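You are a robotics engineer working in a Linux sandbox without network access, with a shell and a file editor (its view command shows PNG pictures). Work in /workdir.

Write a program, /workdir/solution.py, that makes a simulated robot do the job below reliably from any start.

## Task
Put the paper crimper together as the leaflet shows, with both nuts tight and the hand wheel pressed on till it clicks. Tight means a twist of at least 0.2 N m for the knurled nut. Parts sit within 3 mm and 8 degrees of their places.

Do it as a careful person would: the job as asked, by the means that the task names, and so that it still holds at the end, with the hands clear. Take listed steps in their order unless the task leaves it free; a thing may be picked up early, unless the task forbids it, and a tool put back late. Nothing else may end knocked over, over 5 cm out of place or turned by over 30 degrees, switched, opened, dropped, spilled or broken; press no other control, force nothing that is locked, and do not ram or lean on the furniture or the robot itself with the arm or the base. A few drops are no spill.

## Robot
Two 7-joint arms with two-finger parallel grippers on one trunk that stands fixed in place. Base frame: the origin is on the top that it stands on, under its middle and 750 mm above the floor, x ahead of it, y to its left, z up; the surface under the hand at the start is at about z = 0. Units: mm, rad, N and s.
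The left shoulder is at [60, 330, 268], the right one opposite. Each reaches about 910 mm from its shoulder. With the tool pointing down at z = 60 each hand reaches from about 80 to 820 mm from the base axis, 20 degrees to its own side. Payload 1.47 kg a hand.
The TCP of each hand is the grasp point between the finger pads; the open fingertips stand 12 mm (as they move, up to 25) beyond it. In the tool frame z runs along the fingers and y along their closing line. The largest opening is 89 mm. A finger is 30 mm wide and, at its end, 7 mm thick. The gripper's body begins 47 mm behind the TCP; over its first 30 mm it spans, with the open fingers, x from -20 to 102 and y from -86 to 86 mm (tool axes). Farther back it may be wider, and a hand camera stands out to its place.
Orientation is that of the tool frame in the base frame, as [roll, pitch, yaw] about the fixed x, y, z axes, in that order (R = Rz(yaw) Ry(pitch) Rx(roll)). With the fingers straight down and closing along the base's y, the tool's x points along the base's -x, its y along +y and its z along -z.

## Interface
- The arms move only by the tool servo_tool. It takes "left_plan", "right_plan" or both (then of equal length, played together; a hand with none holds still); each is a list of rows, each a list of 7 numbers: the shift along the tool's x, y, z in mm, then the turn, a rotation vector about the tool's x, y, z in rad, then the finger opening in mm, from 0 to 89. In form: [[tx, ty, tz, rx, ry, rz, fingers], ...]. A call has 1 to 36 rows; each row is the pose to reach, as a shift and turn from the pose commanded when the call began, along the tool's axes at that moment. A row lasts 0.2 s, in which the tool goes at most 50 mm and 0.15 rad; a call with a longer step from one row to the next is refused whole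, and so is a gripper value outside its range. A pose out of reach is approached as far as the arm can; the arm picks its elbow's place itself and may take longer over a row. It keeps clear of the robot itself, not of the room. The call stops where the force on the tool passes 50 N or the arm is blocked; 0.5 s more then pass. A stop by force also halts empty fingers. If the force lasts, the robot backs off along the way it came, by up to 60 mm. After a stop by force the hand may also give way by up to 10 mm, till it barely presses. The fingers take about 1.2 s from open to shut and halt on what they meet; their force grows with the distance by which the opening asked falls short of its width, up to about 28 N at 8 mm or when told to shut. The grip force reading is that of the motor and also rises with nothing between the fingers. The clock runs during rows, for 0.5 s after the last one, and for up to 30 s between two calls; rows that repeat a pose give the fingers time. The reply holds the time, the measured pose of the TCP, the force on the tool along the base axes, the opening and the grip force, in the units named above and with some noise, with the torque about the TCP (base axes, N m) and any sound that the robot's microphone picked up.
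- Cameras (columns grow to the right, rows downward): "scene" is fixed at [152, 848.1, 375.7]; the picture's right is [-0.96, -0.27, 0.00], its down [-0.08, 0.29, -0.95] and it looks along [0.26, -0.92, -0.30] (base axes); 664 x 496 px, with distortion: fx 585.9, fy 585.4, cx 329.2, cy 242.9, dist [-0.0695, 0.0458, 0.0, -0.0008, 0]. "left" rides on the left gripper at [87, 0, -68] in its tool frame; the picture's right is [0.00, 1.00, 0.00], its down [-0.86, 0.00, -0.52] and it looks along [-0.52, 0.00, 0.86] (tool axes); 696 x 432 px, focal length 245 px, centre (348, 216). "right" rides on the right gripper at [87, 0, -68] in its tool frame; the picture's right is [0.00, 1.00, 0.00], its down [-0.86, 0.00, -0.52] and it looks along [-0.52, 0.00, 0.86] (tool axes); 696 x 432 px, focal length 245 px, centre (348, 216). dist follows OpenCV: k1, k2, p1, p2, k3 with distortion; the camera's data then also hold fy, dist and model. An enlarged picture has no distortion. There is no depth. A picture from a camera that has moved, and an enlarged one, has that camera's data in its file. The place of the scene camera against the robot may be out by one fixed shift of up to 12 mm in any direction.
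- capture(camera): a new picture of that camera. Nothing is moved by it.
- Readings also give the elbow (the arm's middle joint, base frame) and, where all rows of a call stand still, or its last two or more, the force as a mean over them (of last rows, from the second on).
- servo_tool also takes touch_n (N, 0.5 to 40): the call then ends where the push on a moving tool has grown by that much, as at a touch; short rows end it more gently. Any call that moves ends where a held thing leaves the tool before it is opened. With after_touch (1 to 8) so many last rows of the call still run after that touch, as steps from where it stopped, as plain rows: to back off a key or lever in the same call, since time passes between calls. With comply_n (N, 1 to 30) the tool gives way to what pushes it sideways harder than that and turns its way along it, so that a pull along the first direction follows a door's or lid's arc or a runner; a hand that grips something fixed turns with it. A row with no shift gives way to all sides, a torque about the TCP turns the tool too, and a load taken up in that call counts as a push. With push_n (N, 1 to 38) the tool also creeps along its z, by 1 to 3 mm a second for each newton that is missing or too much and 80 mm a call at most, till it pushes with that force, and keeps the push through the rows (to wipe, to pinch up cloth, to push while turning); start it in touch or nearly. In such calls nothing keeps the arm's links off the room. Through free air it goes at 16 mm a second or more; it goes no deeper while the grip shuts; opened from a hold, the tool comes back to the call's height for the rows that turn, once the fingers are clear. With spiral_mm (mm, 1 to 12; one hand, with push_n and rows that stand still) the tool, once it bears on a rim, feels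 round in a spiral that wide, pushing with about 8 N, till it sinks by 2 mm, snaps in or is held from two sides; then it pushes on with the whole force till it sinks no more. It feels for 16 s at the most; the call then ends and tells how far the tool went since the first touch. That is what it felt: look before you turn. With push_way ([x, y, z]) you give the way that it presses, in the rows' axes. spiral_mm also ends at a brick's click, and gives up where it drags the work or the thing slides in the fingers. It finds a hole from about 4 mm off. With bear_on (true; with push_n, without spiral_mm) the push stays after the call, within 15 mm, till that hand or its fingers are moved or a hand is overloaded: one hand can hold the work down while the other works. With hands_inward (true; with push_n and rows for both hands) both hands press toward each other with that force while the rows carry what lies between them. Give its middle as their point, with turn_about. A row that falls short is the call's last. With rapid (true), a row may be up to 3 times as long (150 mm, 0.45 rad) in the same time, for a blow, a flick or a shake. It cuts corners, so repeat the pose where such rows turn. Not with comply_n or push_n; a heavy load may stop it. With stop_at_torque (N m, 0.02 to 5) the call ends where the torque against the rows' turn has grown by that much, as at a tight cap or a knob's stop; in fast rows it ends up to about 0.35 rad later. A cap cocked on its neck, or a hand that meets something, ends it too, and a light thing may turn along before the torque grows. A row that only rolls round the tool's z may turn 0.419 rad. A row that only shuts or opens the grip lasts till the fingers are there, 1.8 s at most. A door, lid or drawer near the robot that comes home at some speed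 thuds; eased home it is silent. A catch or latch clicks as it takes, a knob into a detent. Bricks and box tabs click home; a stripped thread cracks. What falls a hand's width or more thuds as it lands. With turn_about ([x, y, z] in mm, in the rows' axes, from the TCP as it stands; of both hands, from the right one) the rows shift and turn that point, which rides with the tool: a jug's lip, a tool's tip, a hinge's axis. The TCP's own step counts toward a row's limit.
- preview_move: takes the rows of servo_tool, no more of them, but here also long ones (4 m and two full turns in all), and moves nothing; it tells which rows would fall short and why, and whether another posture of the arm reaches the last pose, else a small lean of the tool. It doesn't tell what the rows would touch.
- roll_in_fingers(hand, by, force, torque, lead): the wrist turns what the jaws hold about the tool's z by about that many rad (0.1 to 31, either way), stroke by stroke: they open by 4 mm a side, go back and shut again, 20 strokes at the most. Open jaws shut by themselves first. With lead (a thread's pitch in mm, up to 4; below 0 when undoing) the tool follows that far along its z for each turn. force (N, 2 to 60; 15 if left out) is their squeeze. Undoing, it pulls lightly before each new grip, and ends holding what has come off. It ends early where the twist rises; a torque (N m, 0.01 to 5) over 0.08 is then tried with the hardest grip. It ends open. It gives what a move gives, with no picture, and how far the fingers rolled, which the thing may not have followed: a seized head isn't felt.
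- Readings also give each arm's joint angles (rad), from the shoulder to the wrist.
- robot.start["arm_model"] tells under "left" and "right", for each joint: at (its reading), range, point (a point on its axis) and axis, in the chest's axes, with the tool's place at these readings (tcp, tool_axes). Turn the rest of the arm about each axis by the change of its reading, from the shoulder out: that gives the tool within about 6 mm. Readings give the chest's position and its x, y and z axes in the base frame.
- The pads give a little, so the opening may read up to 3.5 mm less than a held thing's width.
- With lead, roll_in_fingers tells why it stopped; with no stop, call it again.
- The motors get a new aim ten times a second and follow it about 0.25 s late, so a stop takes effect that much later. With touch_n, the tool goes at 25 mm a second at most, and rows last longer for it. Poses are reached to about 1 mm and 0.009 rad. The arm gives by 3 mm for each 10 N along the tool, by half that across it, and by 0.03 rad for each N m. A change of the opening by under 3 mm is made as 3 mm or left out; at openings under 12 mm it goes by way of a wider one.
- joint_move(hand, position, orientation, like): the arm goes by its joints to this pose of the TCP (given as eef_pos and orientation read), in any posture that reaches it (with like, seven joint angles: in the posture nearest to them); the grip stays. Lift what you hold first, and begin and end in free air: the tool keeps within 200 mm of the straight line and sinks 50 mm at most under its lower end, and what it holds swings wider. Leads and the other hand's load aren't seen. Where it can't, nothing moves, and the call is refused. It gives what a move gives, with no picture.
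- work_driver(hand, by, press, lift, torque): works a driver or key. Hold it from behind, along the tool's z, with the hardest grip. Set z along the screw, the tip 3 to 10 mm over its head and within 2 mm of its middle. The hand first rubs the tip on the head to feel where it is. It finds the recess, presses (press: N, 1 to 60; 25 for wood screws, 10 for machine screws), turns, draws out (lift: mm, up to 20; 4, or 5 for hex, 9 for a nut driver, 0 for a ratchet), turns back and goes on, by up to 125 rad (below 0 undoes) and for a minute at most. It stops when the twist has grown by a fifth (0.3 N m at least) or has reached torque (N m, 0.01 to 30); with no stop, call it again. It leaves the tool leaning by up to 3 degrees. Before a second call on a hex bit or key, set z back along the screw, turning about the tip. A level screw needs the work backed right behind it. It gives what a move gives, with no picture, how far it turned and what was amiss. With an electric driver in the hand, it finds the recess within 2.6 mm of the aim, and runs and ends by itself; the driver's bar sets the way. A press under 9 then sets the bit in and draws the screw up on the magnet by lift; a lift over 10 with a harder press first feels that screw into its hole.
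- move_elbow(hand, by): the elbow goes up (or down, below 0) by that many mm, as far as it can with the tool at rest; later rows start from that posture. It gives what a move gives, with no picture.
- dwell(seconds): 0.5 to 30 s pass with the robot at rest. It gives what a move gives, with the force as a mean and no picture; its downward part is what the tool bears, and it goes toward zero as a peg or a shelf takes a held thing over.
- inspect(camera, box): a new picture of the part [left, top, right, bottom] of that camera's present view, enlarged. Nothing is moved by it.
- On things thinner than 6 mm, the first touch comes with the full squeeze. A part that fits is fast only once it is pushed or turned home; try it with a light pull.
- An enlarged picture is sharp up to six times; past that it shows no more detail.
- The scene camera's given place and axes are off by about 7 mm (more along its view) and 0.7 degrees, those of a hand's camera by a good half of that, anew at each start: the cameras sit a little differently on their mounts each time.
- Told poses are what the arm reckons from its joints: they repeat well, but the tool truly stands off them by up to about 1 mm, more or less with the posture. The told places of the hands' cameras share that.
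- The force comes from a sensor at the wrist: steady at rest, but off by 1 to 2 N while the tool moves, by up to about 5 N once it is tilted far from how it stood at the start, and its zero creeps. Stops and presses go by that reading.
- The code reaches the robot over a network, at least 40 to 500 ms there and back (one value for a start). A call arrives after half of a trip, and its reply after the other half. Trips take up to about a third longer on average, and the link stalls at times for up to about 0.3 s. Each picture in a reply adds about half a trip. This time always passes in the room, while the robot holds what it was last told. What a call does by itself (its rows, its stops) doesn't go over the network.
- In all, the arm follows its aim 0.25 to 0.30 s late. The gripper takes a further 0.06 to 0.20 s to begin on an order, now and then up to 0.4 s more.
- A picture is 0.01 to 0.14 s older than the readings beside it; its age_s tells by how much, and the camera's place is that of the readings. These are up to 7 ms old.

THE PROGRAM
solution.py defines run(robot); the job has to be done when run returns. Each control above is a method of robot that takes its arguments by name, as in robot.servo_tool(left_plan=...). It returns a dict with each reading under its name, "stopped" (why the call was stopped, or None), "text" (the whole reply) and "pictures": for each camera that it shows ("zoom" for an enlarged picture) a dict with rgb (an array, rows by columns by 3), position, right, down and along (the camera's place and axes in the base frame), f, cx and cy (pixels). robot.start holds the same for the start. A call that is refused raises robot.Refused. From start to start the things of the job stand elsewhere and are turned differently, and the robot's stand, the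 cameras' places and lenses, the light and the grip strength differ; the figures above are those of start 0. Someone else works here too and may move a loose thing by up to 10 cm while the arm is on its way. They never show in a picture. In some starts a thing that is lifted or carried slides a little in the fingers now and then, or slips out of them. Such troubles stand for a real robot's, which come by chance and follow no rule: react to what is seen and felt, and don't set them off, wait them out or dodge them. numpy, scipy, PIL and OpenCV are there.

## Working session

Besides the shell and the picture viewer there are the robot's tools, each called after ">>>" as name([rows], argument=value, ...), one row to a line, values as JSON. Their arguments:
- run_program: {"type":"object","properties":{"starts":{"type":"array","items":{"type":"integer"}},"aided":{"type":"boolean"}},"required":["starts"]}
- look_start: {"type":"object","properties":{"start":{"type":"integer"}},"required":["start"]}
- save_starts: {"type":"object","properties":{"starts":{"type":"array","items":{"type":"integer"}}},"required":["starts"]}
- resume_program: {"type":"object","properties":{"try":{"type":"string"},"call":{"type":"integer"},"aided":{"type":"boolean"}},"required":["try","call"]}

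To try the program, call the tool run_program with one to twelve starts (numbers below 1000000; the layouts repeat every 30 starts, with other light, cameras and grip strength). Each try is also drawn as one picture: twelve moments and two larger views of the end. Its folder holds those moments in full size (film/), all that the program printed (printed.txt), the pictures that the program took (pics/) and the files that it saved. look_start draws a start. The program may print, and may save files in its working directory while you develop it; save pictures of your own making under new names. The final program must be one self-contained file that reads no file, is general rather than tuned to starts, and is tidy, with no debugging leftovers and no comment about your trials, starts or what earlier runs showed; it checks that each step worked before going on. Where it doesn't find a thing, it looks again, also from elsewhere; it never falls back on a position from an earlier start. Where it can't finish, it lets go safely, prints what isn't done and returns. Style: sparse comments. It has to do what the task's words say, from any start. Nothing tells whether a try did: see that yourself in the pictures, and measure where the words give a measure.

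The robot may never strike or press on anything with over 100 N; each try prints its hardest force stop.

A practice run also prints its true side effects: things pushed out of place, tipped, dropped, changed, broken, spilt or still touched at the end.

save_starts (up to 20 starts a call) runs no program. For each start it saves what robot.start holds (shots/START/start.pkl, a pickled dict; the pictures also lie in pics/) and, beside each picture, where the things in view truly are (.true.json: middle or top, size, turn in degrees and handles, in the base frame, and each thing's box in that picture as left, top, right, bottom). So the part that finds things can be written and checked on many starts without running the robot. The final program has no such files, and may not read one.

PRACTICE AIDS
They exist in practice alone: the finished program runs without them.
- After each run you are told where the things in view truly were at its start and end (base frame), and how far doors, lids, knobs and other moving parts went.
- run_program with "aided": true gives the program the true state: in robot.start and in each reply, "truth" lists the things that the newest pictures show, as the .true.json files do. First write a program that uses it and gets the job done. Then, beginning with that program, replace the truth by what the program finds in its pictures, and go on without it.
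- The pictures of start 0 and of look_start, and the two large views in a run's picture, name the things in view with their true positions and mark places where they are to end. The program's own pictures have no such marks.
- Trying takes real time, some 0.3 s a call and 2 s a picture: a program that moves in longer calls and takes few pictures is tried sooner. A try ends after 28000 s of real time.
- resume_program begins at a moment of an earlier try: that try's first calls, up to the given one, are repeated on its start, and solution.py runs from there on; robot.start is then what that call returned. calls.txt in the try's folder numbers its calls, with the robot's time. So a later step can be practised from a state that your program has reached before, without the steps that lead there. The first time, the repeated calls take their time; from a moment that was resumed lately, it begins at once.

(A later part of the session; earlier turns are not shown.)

>>> run_program(starts=[108,110,111,112,113,114,115,116,117,118,119,136])

```text
start 108: the program ran to its end; ended at 728 s after 384 calls; force stops 0; side effects: crimp bridge is still touched; picture: runs/041_start108/film.png
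truly, at the start (base frame, mm): crimper frame middle [242.0, -22.0, 70.0], turned -92.0 degrees; bearing block middle [264.0, -116.0, 10.0], turned 164.0 degrees; pressure block middle [250.0, -205.0, 22.0], turned -94.0 degrees; bearing block middle [391.0, -420.0, 13.0], turned 60.0 degrees; pressure block middle [185.0, -157.0, 22.0], turned -160.0 degrees; drive roller middle [210.0, 304.0, 23.0], turned -177.0 degrees; top roller middle [300.0, 320.0, 23.0], turned -177.0 degrees; bridge plate middle [183.0, -347.0, 23.0], turned 100.0 degrees; knurled nut middle [295.0, -126.0, 12.0], turned -132.0 degrees; knurled nut middle [286.0, -327.0, 19.0], turned -42.0 degrees; hand wheel middle [223.0, 182.0, 22.0], turned -2.0 degrees; glue nozzle middle [480.0, -345.0, 169.0], turned to 120.0 degrees (shut 0.0, open 120.0); glue bottle collar middle [480.0, -345.0, 150.0], turned -128.0 degrees; wide three-petal cone middle [432.0, 96.0, 18.0], its own corners [[397.0, 130.0, 16.0], [405.0, 57.0, 9.0], [423.0, 57.0, 30.0], [458.0, 102.0, 3.0]], 49% lying open; flattened three-petal cone middle [509.0, 186.0, 12.0], its own corners [[501.0, 207.0, 1.0], [474.0, 158.0, 0.0], [560.0, 142.0, 5.0], [505.0, 208.0, 3.0]], 62% lying open; glue bottle middle [480.0, -345.0, 78.0], turned -128.0 degrees
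truly, at the end (base frame, mm): crimper frame middle [242.0, -22.0, 70.0], turned -92.0 degrees; bearing block middle [244.0, 28.0, 27.0], turned 88.0 degrees; pressure block middle [240.0, -72.0, 97.0], turned -92.0 degrees; pressure block middle [244.0, 28.0, 97.0], turned -92.0 degrees; drive roller middle [243.0, -9.0, 48.0], turned 178.0 degrees; top roller middle [242.0, -21.0, 76.0], turned 178.0 degrees; bridge plate middle [340.0, -698.0, 370.0], turned 0.0 degrees; knurled nut middle [295.0, -126.0, 12.0], turned -132.0 degrees; knurled nut middle [286.0, -327.0, 19.0], turned -42.0 degrees; hand wheel middle [223.0, 182.0, 22.0], turned -2.0 degrees; rose bouquet middle [427.0, -811.0, 145.0], turned -90.0 degrees; bird house ornament middle [509.0, -607.0, 138.0], turned -144.0 degrees; sixty second key middle [207.0, -589.0, 99.0], slid to -0.0 (shut 0.0, open 2.0); thirty second key middle [207.0, -559.0, 99.0], slid to -0.0 (shut 0.0, open 2.0); small banana bunch middle [637.0, -790.0, 231.0], turned 6.0 degrees; faceted vase middle [428.0, -812.0, 86.0], turned -90.0 degrees
truly, parts that move: glue nozzle turns from 0 (shut) to 120 (open) degrees: 120 at the start, 120 to 120 on the way, 120 at the end; sixty second key slides from 0 (shut) to 2 (open) mm: -0 at the start, -0 to -0 on the way, -0 at the end; thirty second key slides from 0 (shut) to 2 (open) mm: -0 at the start, -0 to -0 on the way, -0 at the end
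bridge plate: the bridge plate can't be placed as it is held
bridge plate: the bridge plate can't be placed as it is held
bridge plate: the bridge plate can't be placed as it is held
bridge plate: the bridge plate can't be placed as it is held
bridge plate: the bridge plate can't be placed as it is held
bridge plate: the bridge plate can't be placed as it is held
bridge plate: the bridge plate can't be placed as it is held
bridge plate: the bridge plate can't be placed as it is held
bridge plate: the bridge plate can't be placed as it is held
bridge plate: the bridge plate can't be placed as it is held
bridge plate: the bridge plate can't be placed as it is held
bridge plate: the bridge plate can't be placed as it is held
bridge plate: the bridge plate can't be placed as it is held
bridge plate: the bridge plate can't be placed as it is held
bridge plate: the bridge plate can't be placed as it is held
bridge plate: the bridge plate can't be placed as it is held
Stopped: the bridge plate could not be fitted. Not fitted: bridge plate, nut, nut, hand wheel
the bridge plate can't be placed as it is held
the bridge plate can't be placed as it is held
the bridge plate can't be placed as it is held
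the bridge plate can't be placed as it is held

start 110: the program ran to its end; ended at 1083 s after 557 calls; force stops 0; side effects: none; picture: runs/041_start110/film.png
truly, at the start (base frame, mm): crimper frame middle [219.0, -27.0, 70.0], turned 55.0 degrees; bearing block middle [230.0, -323.0, 22.0], turned 111.0 degrees; pressure block middle [361.0, -279.0, 22.0], turned -18.0 degrees; bearing block middle [281.0, -310.0, 22.0], turned -153.0 degrees; pressure block middle [242.0, -431.0, 22.0], turned 119.0 degrees; drive roller middle [204.0, 314.0, 23.0], turned 178.0 degrees; top roller middle [294.0, 321.0, 23.0], turned 178.0 degrees; bridge plate middle [240.0, -215.0, 23.0], turned -88.0 degrees; knurled nut middle [181.0, -292.0, 19.0], turned -116.0 degrees; knurled nut middle [383.0, -152.0, 13.0], turned -75.0 degrees; hand wheel middle [273.0, 121.0, 14.0], turned -48.0 degrees; rose bouquet middle [427.0, -811.0, 145.0], turned -90.0 degrees; sixty second key middle [207.0, -589.0, 99.0], slid to -0.0 (shut 0.0, open 2.0); thirty second key middle [207.0, -559.0, 99.0], slid to -0.0 (shut 0.0, open 2.0); nail lamp middle [249.0, -564.0, 50.0], turned -90.0 degrees; narrow three-petal cone middle [429.0, 14.0, 27.0], its own corners [[403.0, 43.0, 2.0], [417.0, -24.0, 2.0], [454.0, -14.0, 2.0], [460.0, 41.0, 1.0]], 67% lying open
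truly, at the end (base frame, mm): crimper frame middle [219.0, -27.0, 70.0], turned 55.0 degrees; bearing block middle [248.0, 14.0, 27.0], turned 56.0 degrees; pressure block middle [190.0, -68.0, 97.0], turned 55.0 degrees; bearing block middle [190.0, -68.0, 27.0], turned 55.0 degrees; pressure block middle [248.0, 14.0, 97.0], turned 55.0 degrees; drive roller middle [225.0, -19.0, 48.0], turned 144.0 degrees; top roller middle [219.0, -28.0, 76.0], turned 145.0 degrees; bridge plate middle [219.0, -28.0, 125.0], turned -125.0 degrees; knurled nut middle [204.0, -78.0, 130.0], turned -134.0 degrees; knurled nut middle [234.0, 24.0, 130.0], turned 167.0 degrees; hand wheel middle [264.0, 36.0, 48.0], turned 144.0 degrees; rose bouquet middle [427.0, -811.0, 145.0], turned -90.0 degrees; bird house ornament middle [509.0, -607.0, 138.0], turned -144.0 degrees; sixty second key middle [207.0, -589.0, 99.0], slid to -0.0 (shut 0.0, open 2.0); thirty second key middle [207.0, -559.0, 99.0], slid to -0.0 (shut 0.0, open 2.0); small banana bunch middle [637.0, -790.0, 231.0], turned 6.0 degrees
truly, parts that move: sixty second key slides from 0 (shut) to 2 (open) mm: -0 at the start, -0 to -0 on the way, -0 at the end; thirty second key slides from 0 (shut) to 2 (open) mm: -0 at the start, -0 to -0 on the way, -0 at the end; glue nozzle turns from 0 (shut) to 120 (open) degrees: 120 at the start, 120 to 120 on the way, 120 at the end
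The crimper is together.

start 111: the program ran to its end; ended at 1311 s after 744 calls; force stops 0; side effects: none; picture: runs/041_start111/film.png
truly, at the start (base frame, mm): crimper frame middle [206.0, -8.0, 70.0], turned 66.0 degrees; bearing block middle [324.0, -320.0, 22.0], turned 14.0 degrees; pressure block middle [328.0, -403.0, 22.0], turned 92.0 degrees; bearing block middle [231.0, -332.0, 22.0], turned 82.0 degrees; pressure block middle [364.0, -201.0, 22.0], turned 131.0 degrees; drive roller middle [219.0, 296.0, 23.0], turned -179.0 degrees; top roller middle [309.0, 308.0, 23.0], turned -179.0 degrees; bridge plate middle [240.0, -215.0, 23.0], turned -88.0 degrees; knurled nut middle [183.0, -353.0, 19.0], turned 153.0 degrees; knurled nut middle [306.0, -264.0, 19.0], turned 85.0 degrees; hand wheel middle [293.0, 143.0, 22.0], turned 4.0 degrees; rose bouquet middle [427.0, -811.0, 145.0], turned -90.0 degrees; sixty second key middle [207.0, -589.0, 99.0], slid to -0.0 (shut 0.0, open 2.0); thirty second key middle [207.0, -559.0, 99.0], slid to -0.0 (shut 0.0, open 2.0); nail lamp middle [249.0, -564.0, 50.0], turned -90.0 degrees; bird house ornament middle [509.0, -607.0, 138.0], turned -144.0 degrees
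truly, at the end (base frame, mm): crimper frame middle [206.0, -9.0, 70.0], turned 66.0 degrees; bearing block middle [227.0, 37.0, 27.0], turned 66.0 degrees; bearing block middle [185.0, -55.0, 27.0], turned 66.0 degrees; pressure block middle [227.0, 36.0, 97.0], turned 66.0 degrees; drive roller middle [211.0, -1.0, 48.0], turned 156.0 degrees; top roller middle [206.0, -10.0, 76.0], turned 156.0 degrees; bridge plate middle [206.0, -9.0, 125.0], turned -114.0 degrees; knurled nut middle [211.0, 44.0, 130.0], turned 133.0 degrees; knurled nut middle [202.0, -62.0, 130.0], turned 57.0 degrees; hand wheel middle [239.0, 61.0, 48.0], turned 152.0 degrees; rose bouquet middle [427.0, -811.0, 145.0], turned -90.0 degrees; bird house ornament middle [509.0, -607.0, 138.0], turned -144.0 degrees; sixty second key middle [207.0, -589.0, 99.0], slid to -0.0 (shut 0.0, open 2.0); thirty second key middle [207.0, -559.0, 99.0], slid to -0.0 (shut 0.0, open 2.0); small banana bunch middle [637.0, -790.0, 231.0], turned 6.0 degrees; faceted vase middle [428.0, -812.0, 86.0], turned -90.0 degrees
truly, parts that move: sixty second key slides from 0 (shut) to 2 (open) mm: -0 at the start, -0 to -0 on the way, -0 at the end; thirty second key slides from 0 (shut) to 2 (open) mm: -0 at the start, -0 to -0 on the way, -0 at the end; glue nozzle turns from 0 (shut) to 120 (open) degrees: 120 at the start, 120 to 120 on the way, 120 at the end
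bearing block: the bearing block can't be placed as it is held
bearing block: the bearing block can't be placed as it is held
bearing block: the bearing block can't be placed as it is held
bearing block: the bearing block can't be placed as it is held
bearing block: the bearing block can't be placed as it is held
bearing block: the bearing block can't be placed as it is held
The crimper is together.

start 112: the program ran to its end; ended at 1161 s after 583 calls; force stops 0; side effects: none; picture: runs/041_start112/film.png
truly, at the start (base frame, mm): crimper frame middle [308.0, 4.0, 70.0], turned -85.0 degrees; bearing block middle [391.0, -413.0, 10.0], turned -143.0 degrees; pressure block middle [312.0, -327.0, 22.0], turned 50.0 degrees; bearing block middle [363.0, -193.0, 22.0], turned -66.0 degrees; pressure block middle [317.0, -417.0, 22.0], turned -144.0 degrees; drive roller middle [193.0, 317.0, 23.0], turned 176.0 degrees; top roller middle [283.0, 322.0, 23.0], turned 176.0 degrees; bridge plate middle [253.0, -129.0, 22.0], turned 14.0 degrees; knurled nut middle [359.0, -333.0, 19.0], turned -84.0 degrees; hand wheel middle [274.0, 185.0, 22.0], turned -176.0 degrees; glue nozzle middle [480.0, -345.0, 169.0], turned to 120.0 degrees (shut 0.0, open 120.0); glue bottle collar middle [480.0, -345.0, 150.0], turned -128.0 degrees; wide three-petal cone middle [432.0, 96.0, 18.0], its own corners [[397.0, 130.0, 16.0], [405.0, 57.0, 9.0], [423.0, 57.0, 30.0], [458.0, 102.0, 3.0]], 49% lying open; narrow three-petal cone middle [429.0, 14.0, 27.0], its own corners [[403.0, 43.0, 2.0], [417.0, -24.0, 2.0], [454.0, -14.0, 2.0], [460.0, 41.0, 1.0]], 67% lying open; wide two-petal cone middle [496.0, -36.0, 11.0], its own corners [[466.0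, -28.0, 23.0], [486.0, -63.0, 1.0], [497.0, -70.0, 15.0], [514.0, -21.0, 4.0]], 47% lying open; glue bottle middle [480.0, -345.0, 78.0], turned -128.0 degrees
truly, at the end (base frame, mm): crimper frame middle [308.0, 4.0, 70.0], turned -85.0 degrees; bearing block middle [303.0, 54.0, 27.0], turned -85.0 degrees; pressure block middle [303.0, 54.0, 97.0], turned -84.0 degrees; drive roller middle [307.0, 14.0, 48.0], turned -174.0 degrees; top roller middle [309.0, 3.0, 76.0], turned -174.0 degrees; bridge plate middle [308.0, 5.0, 125.0], turned 96.0 degrees; knurled nut middle [330.0, -44.0, 130.0], turned -108.0 degrees; knurled nut middle [286.0, 52.0, 130.0], turned -172.0 degrees; hand wheel middle [300.0, 81.0, 48.0], turned -174.0 degrees; rose bouquet middle [427.0, -811.0, 145.0], turned -90.0 degrees; bird house ornament middle [509.0, -607.0, 138.0], turned -144.0 degrees; sixty second key middle [207.0, -589.0, 99.0], slid to -0.0 (shut 0.0, open 2.0); thirty second key middle [207.0, -559.0, 99.0], slid to -0.0 (shut 0.0, open 2.0); small banana bunch middle [637.0, -790.0, 231.0], turned 6.0 degrees; faceted vase middle [428.0, -812.0, 86.0], turned -90.0 degrees; oval sign middle [500.0, -595.0, 91.0], turned -144.0 degrees
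truly, parts that move: glue nozzle turns from 0 (shut) to 120 (open) degrees: 120 at the start, 120 to 120 on the way, 120 at the end; sixty second key slides from 0 (shut) to 2 (open) mm: -0 at the start, -0 to -0 on the way, -0 at the end; thirty second key slides from 0 (shut) to 2 (open) mm: -0 at the start, -0 to -0 on the way, -0 at the end
The crimper is together.

start 113: the program ran to its end; ended at 1113 s after 591 calls; force stops 0; side effects: none; picture: runs/041_start113/film.png
truly, at the start (base frame, mm): crimper frame middle [218.0, 4.0, 70.0], turned -18.0 degrees; bearing block middle [353.0, -285.0, 22.0], turned -82.0 degrees; pressure block middle [396.0, -331.0, 13.0], turned -88.0 degrees; bearing block middle [337.0, -147.0, 22.0], turned 8.0 degrees; pressure block middle [302.0, -289.0, 22.0], turned -119.0 degrees; drive roller middle [216.0, 291.0, 23.0], turned 175.0 degrees; top roller middle [307.0, 294.0, 23.0], turned 175.0 degrees; bridge plate middle [206.0, -280.0, 23.0], turned 78.0 degrees; knurled nut middle [297.0, -393.0, 19.0], turned 89.0 degrees; knurled nut middle [360.0, -404.0, 19.0], turned -45.0 degrees; hand wheel middle [193.0, 174.0, 22.0], turned 73.0 degrees; sixty second key middle [207.0, -589.0, 99.0], slid to -0.0 (shut 0.0, open 2.0); thirty second key middle [207.0, -559.0, 99.0], slid to -0.0 (shut 0.0, open 2.0); rose bouquet middle [427.0, -811.0, 145.0], turned -90.0 degrees; nail lamp middle [249.0, -564.0, 50.0], turned -90.0 degrees; narrow three-petal cone middle [429.0, 14.0, 27.0], its own corners [[403.0, 43.0, 2.0], [417.0, -24.0, 2.0], [454.0, -14.0, 2.0], [460.0, 41.0, 1.0]], 67% lying open
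truly, at the end (base frame, mm): crimper frame middle [218.0, 4.0, 70.0], turned -18.0 degrees; bearing block middle [266.0, -11.0, 27.0], turned -19.0 degrees; bearing block middle [170.0, 20.0, 27.0], turned -18.0 degrees; pressure block middle [265.0, -11.0, 97.0], turned -18.0 degrees; drive roller middle [227.0, 1.0, 48.0], turned 73.0 degrees; top roller middle [217.0, 5.0, 76.0], turned -108.0 degrees; bridge plate middle [219.0, 5.0, 125.0], turned -18.0 degrees; knurled nut middle [271.0, 6.0, 130.0], turned 64.0 degrees; knurled nut middle [165.0, 3.0, 130.0], turned -68.0 degrees; hand wheel middle [292.0, -19.0, 48.0], turned -107.0 degrees; rose bouquet middle [427.0, -811.0, 145.0], turned -90.0 degrees; bird house ornament middle [509.0, -607.0, 138.0], turned -144.0 degrees; sixty second key middle [207.0, -589.0, 99.0], slid to -0.0 (shut 0.0, open 2.0); thirty second key middle [207.0, -559.0, 99.0], slid to -0.0 (shut 0.0, open 2.0); small banana bunch middle [637.0, -790.0, 231.0], turned 6.0 degrees; faceted vase middle [428.0, -812.0, 86.0], turned -90.0 degrees
truly, parts that move: sixty second key slides from 0 (shut) to 2 (open) mm: -0 at the start, -0 to -0 on the way, -0 at the end; thirty second key slides from 0 (shut) to 2 (open) mm: -0 at the start, -0 to -0 on the way, -0 at the end; glue nozzle turns from 0 (shut) to 120 (open) degrees: 120 at the start, 120 to 120 on the way, 120 at the end
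The crimper is together.

start 114: the program ran to its end; ended at 1154 s after 537 calls; force stops 0; side effects: none; picture: runs/041_start114/film.png
truly, at the start (base frame, mm): crimper frame middle [263.0, -43.0, 70.0], turned -177.0 degrees; bearing block middle [355.0, -181.0, 22.0], turned 38.0 degrees; pressure block middle [186.0, -161.0, 22.0], turned -80.0 degrees; bearing block middle [249.0, -413.0, 22.0], turned 16.0 degrees; pressure block middle [376.0, -289.0, 13.0], turned 160.0 degrees; drive roller middle [202.0, 300.0, 23.0], turned -177.0 degrees; top roller middle [292.0, 316.0, 23.0], turned -177.0 degrees; bridge plate middle [235.0, -274.0, 23.0], turned 179.0 degrees; knurled nut middle [181.0, -330.0, 19.0], turned 75.0 degrees; knurled nut middle [338.0, -388.0, 19.0], turned 99.0 degrees; hand wheel middle [372.0, 217.0, 14.0], turned 99.0 degrees; glue nozzle middle [480.0, -345.0, 169.0], turned to 120.0 degrees (shut 0.0, open 120.0); glue bottle collar middle [480.0, -345.0, 150.0], turned -128.0 degrees; glue bottle middle [480.0, -345.0, 78.0], turned -128.0 degrees; paper bud middle [520.0, -169.0, 4.0], its own corners [[504.0, -158.0, 5.0], [502.0, -172.0, 5.0], [535.0, -175.0, 2.0], [536.0, -171.0, 2.0]], 100% lying open; parts board middle [257.0, -281.0, 5.0], turned -94.0 degrees
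truly, at the end (base frame, mm): crimper frame middle [263.0, -44.0, 70.0], turned -177.0 degrees; bearing block middle [313.0, -41.0, 27.0], turned 3.0 degrees; pressure block middle [213.0, -46.0, 97.0], turned 3.0 degrees; bearing block middle [212.0, -46.0, 27.0], turned 3.0 degrees; pressure block middle [312.0, -41.0, 97.0], turned -177.0 degrees; drive roller middle [272.0, -43.0, 48.0], turned 93.0 degrees; top roller middle [262.0, -44.0, 76.0], turned 93.0 degrees; bridge plate middle [262.0, -44.0, 125.0], turned -177.0 degrees; knurled nut middle [214.0, -63.0, 130.0], turned 52.0 degrees; knurled nut middle [312.0, -24.0, 130.0], turned 80.0 degrees; hand wheel middle [340.0, -39.0, 48.0], turned 89.0 degrees; rose bouquet middle [427.0, -811.0, 145.0], turned -90.0 degrees; bird house ornament middle [509.0, -607.0, 138.0], turned -144.0 degrees; sixty second key middle [207.0, -589.0, 99.0], slid to -0.0 (shut 0.0, open 2.0); thirty second key middle [207.0, -559.0, 99.0], slid to -0.0 (shut 0.0, open 2.0); small banana bunch middle [637.0, -790.0, 231.0], turned 6.0 degrees
truly, parts that move: glue nozzle turns from 0 (shut) to 120 (open) degrees: 120 at the start, 120 to 120 on the way, 120 at the end; sixty second key slides from 0 (shut) to 2 (open) mm: -0 at the start, -0 to -0 on the way, -0 at the end; thirty second key slides from 0 (shut) to 2 (open) mm: -0 at the start, -0 to -0 on the way, -0 at the end
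The crimper is together.

start 115: the program ran to its end; ended at 1083 s after 631 calls; force stops 0; side effects: none; picture: runs/041_start115/film.png
truly, at the start (base frame, mm): pressure block middle [183.0, -408.0, 22.0], turned 101.0 degrees; bearing block middle [330.0, -237.0, 22.0], turned -47.0 degrees; pressure block middle [322.0, -402.0, 22.0], turned -83.0 degrees; drive roller middle [214.0, 307.0, 23.0], turned -179.0 degrees; top roller middle [304.0, 319.0, 23.0], turned -179.0 degrees; bridge plate middle [200.0, -246.0, 23.0], turned -5.0 degrees; knurled nut middle [330.0, -312.0, 19.0], turned 126.0 degrees; knurled nut middle [212.0, -323.0, 19.0], turned -63.0 degrees; hand wheel middle [228.0, 188.0, 22.0], turned -83.0 degrees; glue nozzle middle [480.0, -345.0, 169.0], turned to 120.0 degrees (shut 0.0, open 120.0); glue bottle collar middle [480.0, -345.0, 150.0], turned -128.0 degrees; glue bottle middle [480.0, -345.0, 78.0], turned -128.0 degrees; bird house ornament middle [509.0, -607.0, 138.0], turned -144.0 degrees; oval sign middle [500.0, -595.0, 91.0], turned -144.0 degrees; orange middle [646.0, -526.0, 106.0], turned -41.0 degrees; orange middle [674.0, -591.0, 164.0], turned -90.0 degrees
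truly, at the end (base frame, mm): crimper frame middle [295.0, 1.0, 70.0], turned -115.0 degrees; bearing block middle [274.0, -45.0, 27.0], turned -116.0 degrees; pressure block middle [317.0, 46.0, 97.0], turned 64.0 degrees; bearing block middle [317.0, 47.0, 27.0], turned -115.0 degrees; pressure block middle [274.0, -44.0, 97.0], turned -115.0 degrees; drive roller middle [291.0, -7.0, 48.0], turned -26.0 degrees; top roller middle [296.0, 2.0, 76.0], turned 154.0 degrees; bridge plate middle [295.0, 0.0, 125.0], turned 65.0 degrees; knurled nut middle [301.0, 53.0, 130.0], turned 99.0 degrees; hand wheel middle [262.0, -68.0, 48.0], turned -26.0 degrees; rose bouquet middle [427.0, -811.0, 145.0], turned -90.0 degrees; bird house ornament middle [509.0, -607.0, 138.0], turned -144.0 degrees; sixty second key middle [207.0, -589.0, 99.0], slid to -0.0 (shut 0.0, open 2.0); thirty second key middle [207.0, -559.0, 99.0], slid to -0.0 (shut 0.0, open 2.0); small banana bunch middle [637.0, -790.0, 231.0], turned 6.0 degrees; faceted vase middle [428.0, -812.0, 86.0], turned -90.0 degrees
truly, parts that move: glue nozzle turns from 0 (shut) to 120 (open) degrees: 120 at the start, 120 to 120 on the way, 120 at the end; sixty second key slides from 0 (shut) to 2 (open) mm: -0 at the start, -0 to -0 on the way, -0 at the end; thirty second key slides from 0 (shut) to 2 (open) mm: -0 at the start, -0 to -0 on the way, -0 at the end
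hand wheel: the left hand fell short
The crimper is together.

start 116: the program ran to its end; ended at 1393 s after 773 calls; force stops 0; side effects: none; picture: runs/041_start116/film.png
truly, at the start (base frame, mm): crimper frame middle [233.0, -2.0, 70.0], turned -79.0 degrees; bearing block middle [281.0, -237.0, 22.0], turned 32.0 degrees; pressure block middle [356.0, -266.0, 22.0], turned 137.0 degrees; bearing block middle [307.0, -405.0, 22.0], turned 11.0 degrees; pressure block middle [186.0, -312.0, 22.0], turned -40.0 degrees; drive roller middle [214.0, 298.0, 23.0], turned -177.0 degrees; top roller middle [303.0, 314.0, 23.0], turned -177.0 degrees; bridge plate middle [219.0, -138.0, 23.0], turned 176.0 degrees; knurled nut middle [251.0, -289.0, 19.0], turned 127.0 degrees; knurled nut middle [311.0, -347.0, 19.0], turned 23.0 degrees; hand wheel middle [361.0, 195.0, 22.0], turned -42.0 degrees; glue nozzle middle [480.0, -345.0, 169.0], turned to 120.0 degrees (shut 0.0, open 120.0); glue bottle collar middle [480.0, -345.0, 150.0], turned -128.0 degrees; wide three-petal cone middle [432.0, 97.0, 18.0], its own corners [[397.0, 130.0, 16.0], [405.0, 57.0, 9.0], [423.0, 57.0, 30.0], [458.0, 103.0, 3.0]], 49% lying open; narrow three-petal cone middle [429.0, 14.0, 27.0], its own corners [[403.0, 43.0, 2.0], [417.0, -24.0, 2.0], [454.0, -14.0, 2.0], [460.0, 41.0, 1.0]], 67% lying open; glue bottle middle [480.0, -345.0, 78.0], turned -128.0 degrees
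truly, at the end (base frame, mm): crimper frame middle [233.0, -2.0, 70.0], turned -79.0 degrees; bearing block middle [224.0, 47.0, 27.0], turned 101.0 degrees; pressure block middle [223.0, 47.0, 97.0], turned 101.0 degrees; bearing block middle [243.0, -51.0, 27.0], turned -79.0 degrees; pressure block middle [243.0, -51.0, 97.0], turned -79.0 degrees; drive roller middle [231.0, 7.0, 48.0], turned -169.0 degrees; top roller middle [233.0, -3.0, 76.0], turned -169.0 degrees; bridge plate middle [232.0, -2.0, 125.0], turned 101.0 degrees; knurled nut middle [259.0, -48.0, 130.0], turned 103.0 degrees; knurled nut middle [206.0, 44.0, 130.0], turned 5.0 degrees; hand wheel middle [218.0, 74.0, 48.0], turned -169.0 degrees; rose bouquet middle [427.0, -811.0, 145.0], turned -90.0 degrees; bird house ornament middle [509.0, -607.0, 138.0], turned -144.0 degrees; sixty second key middle [207.0, -589.0, 99.0], slid to -0.0 (shut 0.0, open 2.0); thirty second key middle [207.0, -559.0, 99.0], slid to -0.0 (shut 0.0, open 2.0); small banana bunch middle [637.0, -790.0, 231.0], turned 6.0 degrees
truly, parts that move: glue nozzle turns from 0 (shut) to 120 (open) degrees: 120 at the start, 120 to 120 on the way, 120 at the end; thirty second key slides from 0 (shut) to 2 (open) mm: -0 at the start, -0 to -0 on the way, -0 at the end; sixty second key slides from 0 (shut) to 2 (open) mm: -0 at the start, -0 to -0 on the way, -0 at the end
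pressure block: it slipped out of the fingers
pressure block: it is not seen on its seat
nut: it is no longer where it was
nut: it slipped out of the fingers
The crimper is together.

start 117: the program ran to its end; ended at 999 s after 577 calls; force stops 0; side effects: none; picture: runs/041_start117/film.png
truly, at the start (base frame, mm): crimper frame middle [210.0, -33.0, 70.0], turned 179.0 degrees; bearing block middle [377.0, -135.0, 22.0], turned -9.0 degrees; pressure block middle [403.0, -427.0, 10.0], turned -15.0 degrees; bearing block middle [320.0, -408.0, 22.0], turned -90.0 degrees; pressure block middle [368.0, -261.0, 22.0], turned 140.0 degrees; drive roller middle [205.0, 277.0, 23.0], turned -174.0 degrees; top roller middle [294.0, 298.0, 23.0], turned -174.0 degrees; bridge plate middle [258.0, -331.0, 23.0], turned 92.0 degrees; knurled nut middle [305.0, -201.0, 19.0], turned -1.0 degrees; knurled nut middle [193.0, -359.0, 19.0], turned -23.0 degrees; hand wheel middle [244.0, 131.0, 22.0], turned 64.0 degrees; glue nozzle middle [480.0, -345.0, 169.0], turned to 120.0 degrees (shut 0.0, open 120.0); glue bottle collar middle [480.0, -345.0, 150.0], turned -128.0 degrees; wide three-petal cone middle [432.0, 96.0, 18.0], its own corners [[397.0, 130.0, 16.0], [405.0, 57.0, 9.0], [423.0, 57.0, 30.0], [458.0, 102.0, 3.0]], 49% lying open; narrow three-petal cone middle [429.0, 14.0, 27.0], its own corners [[403.0, 43.0, 2.0], [417.0, -24.0, 2.0], [454.0, -14.0, 2.0], [460.0, 41.0, 1.0]], 67% lying open; glue bottle middle [480.0, -345.0, 78.0], turned -128.0 degrees
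truly, at the end (base frame, mm): crimper frame middle [209.0, -33.0, 70.0], turned 180.0 degrees; bearing block middle [158.0, -32.0, 27.0], turned 0.0 degrees; pressure block middle [159.0, -32.0, 97.0], turned 0.0 degrees; bearing block middle [258.0, -33.0, 27.0], turned 1.0 degrees; pressure block middle [259.0, -33.0, 97.0], turned 180.0 degrees; drive roller middle [218.0, -33.0, 48.0], turned 90.0 degrees; top roller middle [210.0, -33.0, 76.0], turned 90.0 degrees; bridge plate middle [209.0, -32.0, 125.0], turned 180.0 degrees; knurled nut middle [259.0, -16.0, 130.0], turned -22.0 degrees; knurled nut middle [158.0, -49.0, 130.0], turned -42.0 degrees; hand wheel middle [285.0, -33.0, 48.0], turned 89.0 degrees; rose bouquet middle [427.0, -811.0, 145.0], turned -90.0 degrees; bird house ornament middle [509.0, -607.0, 138.0], turned -144.0 degrees; sixty second key middle [207.0, -589.0, 99.0], slid to -0.0 (shut 0.0, open 2.0); thirty second key middle [207.0, -559.0, 99.0], slid to -0.0 (shut 0.0, open 2.0); small banana bunch middle [637.0, -790.0, 231.0], turned 6.0 degrees
truly, parts that move: glue nozzle turns from 0 (shut) to 120 (open) degrees: 120 at the start, 120 to 120 on the way, 120 at the end; sixty second key slides from 0 (shut) to 2 (open) mm: -0 at the start, -0 to -0 on the way, -0 at the end; thirty second key slides from 0 (shut) to 2 (open) mm: -0 at the start, -0 to -0 on the way, -0 at the end; pink gift box left side turns from 90 (shut) to 0 (open) degrees: 0 at the start, 0 to 0 on the way, 0 at the end
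The crimper is together.

start 118: the program ran to its end; ended at 1273 s after 668 calls; force stops 0; side effects: none; picture: runs/041_start118/film.png
truly, at the start (base frame, mm): crimper frame middle [217.0, 4.0, 70.0], turned -162.0 degrees; bearing block middle [261.0, -234.0, 22.0], turned 140.0 degrees; pressure block middle [296.0, -383.0, 22.0], turned 135.0 degrees; bearing block middle [385.0, -403.0, 13.0], turned 113.0 degrees; pressure block middle [184.0, -236.0, 22.0], turned -71.0 degrees; drive roller middle [212.0, 301.0, 23.0], turned 174.0 degrees; top roller middle [303.0, 303.0, 23.0], turned 174.0 degrees; bridge plate middle [181.0, -142.0, 23.0], turned 174.0 degrees; knurled nut middle [372.0, -127.0, 10.0], turned 144.0 degrees; knurled nut middle [351.0, -353.0, 19.0], turned 2.0 degrees; hand wheel middle [310.0, 182.0, 22.0], turned -156.0 degrees; glue nozzle middle [480.0, -345.0, 169.0], turned to 120.0 degrees (shut 0.0, open 120.0); glue bottle collar middle [480.0, -345.0, 150.0], turned -128.0 degrees; glue bottle middle [480.0, -345.0, 78.0], turned -128.0 degrees; paper bud middle [520.0, -169.0, 4.0], its own corners [[504.0, -158.0, 5.0], [502.0, -172.0, 5.0], [535.0, -175.0, 2.0], [536.0, -171.0, 2.0]], 100% lying open; one-petal cone middle [540.0, -101.0, 6.0], its own corners [[524.0, -89.0, 13.0], [523.0, -111.0, 11.0], [557.0, -103.0, 2.0], [557.0, -99.0, 2.0]], 84% lying open
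truly, at the end (base frame, mm): crimper frame middle [217.0, 4.0, 70.0], turned -162.0 degrees; bearing block middle [169.0, -12.0, 27.0], turned -162.0 degrees; pressure block middle [265.0, 20.0, 97.0], turned -162.0 degrees; bearing block middle [264.0, 20.0, 27.0], turned 19.0 degrees; pressure block middle [170.0, -11.0, 97.0], turned 18.0 degrees; drive roller middle [226.0, 7.0, 48.0], turned 109.0 degrees; top roller middle [218.0, 5.0, 76.0], turned 109.0 degrees; bridge plate middle [216.0, 5.0, 125.0], turned -162.0 degrees; knurled nut middle [175.0, -28.0, 130.0], turned 120.0 degrees; knurled nut middle [259.0, 36.0, 130.0], turned -6.0 degrees; hand wheel middle [290.0, 29.0, 48.0], turned -71.0 degrees; rose bouquet middle [427.0, -811.0, 145.0], turned -90.0 degrees; bird house ornament middle [509.0, -607.0, 138.0], turned -144.0 degrees; sixty second key middle [207.0, -589.0, 99.0], slid to -0.0 (shut 0.0, open 2.0); thirty second key middle [207.0, -559.0, 99.0], slid to -0.0 (shut 0.0, open 2.0); small banana bunch middle [637.0, -790.0, 231.0], turned 6.0 degrees
truly, parts that move: glue nozzle turns from 0 (shut) to 120 (open) degrees: 120 at the start, 120 to 120 on the way, 120 at the end; thirty second key slides from 0 (shut) to 2 (open) mm: -0 at the start, -0 to -0 on the way, -0 at the end; sixty second key slides from 0 (shut) to 2 (open) mm: -0 at the start, -0 to -0 on the way, -0 at the end
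bearing block: the right hand fell short
The crimper is together.

start 119: the program ran to its end; ended at 1352 s after 642 calls; force stops 0; side effects: none; picture: runs/041_start119/film.png
truly, at the start (base frame, mm): crimper frame middle [300.0, 2.0, 70.0], turned 69.0 degrees; bearing block middle [358.0, -370.0, 22.0], turned 128.0 degrees; pressure block middle [306.0, -287.0, 22.0], turned -93.0 degrees; bearing block middle [325.0, -129.0, 22.0], turned 165.0 degrees; pressure block middle [217.0, -373.0, 22.0], turned -11.0 degrees; drive roller middle [211.0, 315.0, 23.0], turned 177.0 degrees; top roller middle [301.0, 321.0, 23.0], turned 177.0 degrees; bridge plate middle [190.0, -208.0, 23.0], turned 74.0 degrees; knurled nut middle [370.0, -160.0, 10.0], turned -175.0 degrees; knurled nut middle [264.0, -390.0, 19.0], turned -74.0 degrees; hand wheel middle [233.0, 125.0, 14.0], turned -104.0 degrees; glue nozzle middle [480.0, -345.0, 169.0], turned to 120.0 degrees (shut 0.0, open 120.0); glue bottle collar middle [480.0, -345.0, 150.0], turned -128.0 degrees; glue bottle middle [480.0, -345.0, 78.0], turned -128.0 degrees; paper bud middle [520.0, -169.0, 4.0], its own corners [[504.0, -158.0, 5.0], [502.0, -172.0, 5.0], [535.0, -175.0, 2.0], [536.0, -171.0, 2.0]], 100% lying open; parts board middle [267.0, -273.0, 5.0], turned -84.0 degrees
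truly, at the end (base frame, mm): crimper frame middle [300.0, 2.0, 70.0], turned 69.0 degrees; bearing block middle [318.0, 49.0, 27.0], turned 69.0 degrees; bearing block middle [282.0, -45.0, 27.0], turned -111.0 degrees; pressure block middle [317.0, 49.0, 97.0], turned 70.0 degrees; drive roller middle [303.0, 11.0, 48.0], turned 159.0 degrees; top roller middle [299.0, 1.0, 76.0], turned 159.0 degrees; bridge plate middle [299.0, 2.0, 125.0], turned 69.0 degrees; knurled nut middle [298.0, -51.0, 130.0], turned 163.0 degrees; knurled nut middle [301.0, 55.0, 130.0], turned 110.0 degrees; hand wheel middle [327.0, 74.0, 48.0], turned -27.0 degrees; rose bouquet middle [427.0, -811.0, 145.0], turned -90.0 degrees; bird house ornament middle [509.0, -607.0, 138.0], turned -144.0 degrees; sixty second key middle [207.0, -589.0, 99.0], slid to -0.0 (shut 0.0, open 2.0); thirty second key middle [207.0, -559.0, 99.0], slid to -0.0 (shut 0.0, open 2.0); small banana bunch middle [637.0, -790.0, 231.0], turned 6.0 degrees; faceted vase middle [428.0, -812.0, 86.0], turned -90.0 degrees
truly, parts that move: glue nozzle turns from 0 (shut) to 120 (open) degrees: 120 at the start, 120 to 120 on the way, 120 at the end; sixty second key slides from 0 (shut) to 2 (open) mm: -0 at the start, -0 to -0 on the way, -0 at the end; thirty second key slides from 0 (shut) to 2 (open) mm: -0 at the start, -0 to -0 on the way, -0 at the end
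nut: it slipped out of the fingers
nut: it is not on its stud
The crimper is together.

start 136: the program ran to its end; ended at 1176 s after 693 calls; force stops 0; side effects: none; picture: runs/041_start136/film.png
truly, at the start (base frame, mm): crimper frame middle [305.0, 9.0, 70.0], turned -103.0 degrees; bearing block middle [278.0, -315.0, 22.0], turned -145.0 degrees; pressure block middle [238.0, -271.0, 22.0], turned -113.0 degrees; bearing block middle [301.0, -246.0, 22.0], turned -77.0 degrees; pressure block middle [361.0, -396.0, 22.0], turned 146.0 degrees; drive roller middle [212.0, 316.0, 23.0], turned 175.0 degrees; top roller middle [303.0, 319.0, 23.0], turned 175.0 degrees; bridge plate middle [202.0, -165.0, 23.0], turned 82.0 degrees; knurled nut middle [207.0, -417.0, 19.0], turned 151.0 degrees; knurled nut middle [310.0, -136.0, 19.0], turned -78.0 degrees; hand wheel middle [365.0, 196.0, 14.0], turned 45.0 degrees; glue nozzle middle [480.0, -345.0, 169.0], turned to 120.0 degrees (shut 0.0, open 120.0); glue bottle collar middle [480.0, -345.0, 150.0], turned -128.0 degrees; glue bottle middle [480.0, -345.0, 78.0], turned -128.0 degrees; narrow three-petal cone middle [429.0, 14.0, 27.0], its own corners [[403.0, 43.0, 2.0], [417.0, -24.0, 2.0], [454.0, -14.0, 2.0], [460.0, 41.0, 1.0]], 67% lying open; wide three-petal cone middle [432.0, 96.0, 18.0], its own corners [[397.0, 130.0, 16.0], [405.0, 57.0, 9.0], [423.0, 57.0, 30.0], [458.0, 102.0, 3.0]], 49% lying open
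truly, at the end (base frame, mm): crimper frame middle [305.0, 10.0, 70.0], turned -104.0 degrees; bearing block middle [293.0, -39.0, 27.0], turned -104.0 degrees; pressure block middle [293.0, -38.0, 97.0], turned -104.0 degrees; bearing block middle [317.0, 59.0, 27.0], turned -104.0 degrees; pressure block middle [317.0, 59.0, 97.0], turned 76.0 degrees; drive roller middle [302.0, 1.0, 48.0], turned -14.0 degrees; top roller middle [305.0, 11.0, 76.0], turned 166.0 degrees; bridge plate middle [304.0, 11.0, 125.0], turned 76.0 degrees; knurled nut middle [300.0, 63.0, 130.0], turned 56.0 degrees; knurled nut middle [310.0, -42.0, 130.0], turned -105.0 degrees; hand wheel middle [286.0, -64.0, 48.0], turned -14.0 degrees; rose bouquet middle [427.0, -811.0, 145.0], turned -90.0 degrees; bird house ornament middle [509.0, -607.0, 138.0], turned -144.0 degrees; sixty second key middle [207.0, -589.0, 99.0], slid to -0.0 (shut 0.0, open 2.0); thirty second key middle [207.0, -559.0, 99.0], slid to -0.0 (shut 0.0, open 2.0); faceted vase middle [428.0, -812.0, 86.0], turned -90.0 degrees
truly, parts that move: glue nozzle turns from 0 (shut) to 120 (open) degrees: 120 at the start, 120 to 120 on the way, 120 at the end; thirty second key slides from 0 (shut) to 2 (open) mm: -0 at the start, -0 to -0 on the way, -0 at the end; sixty second key slides from 0 (shut) to 2 (open) mm: -0 at the start, -0 to -0 on the way, -0 at the end
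hand wheel: it slipped out of the fingers
hand wheel: the left hand fell short
The crimper is together.
```

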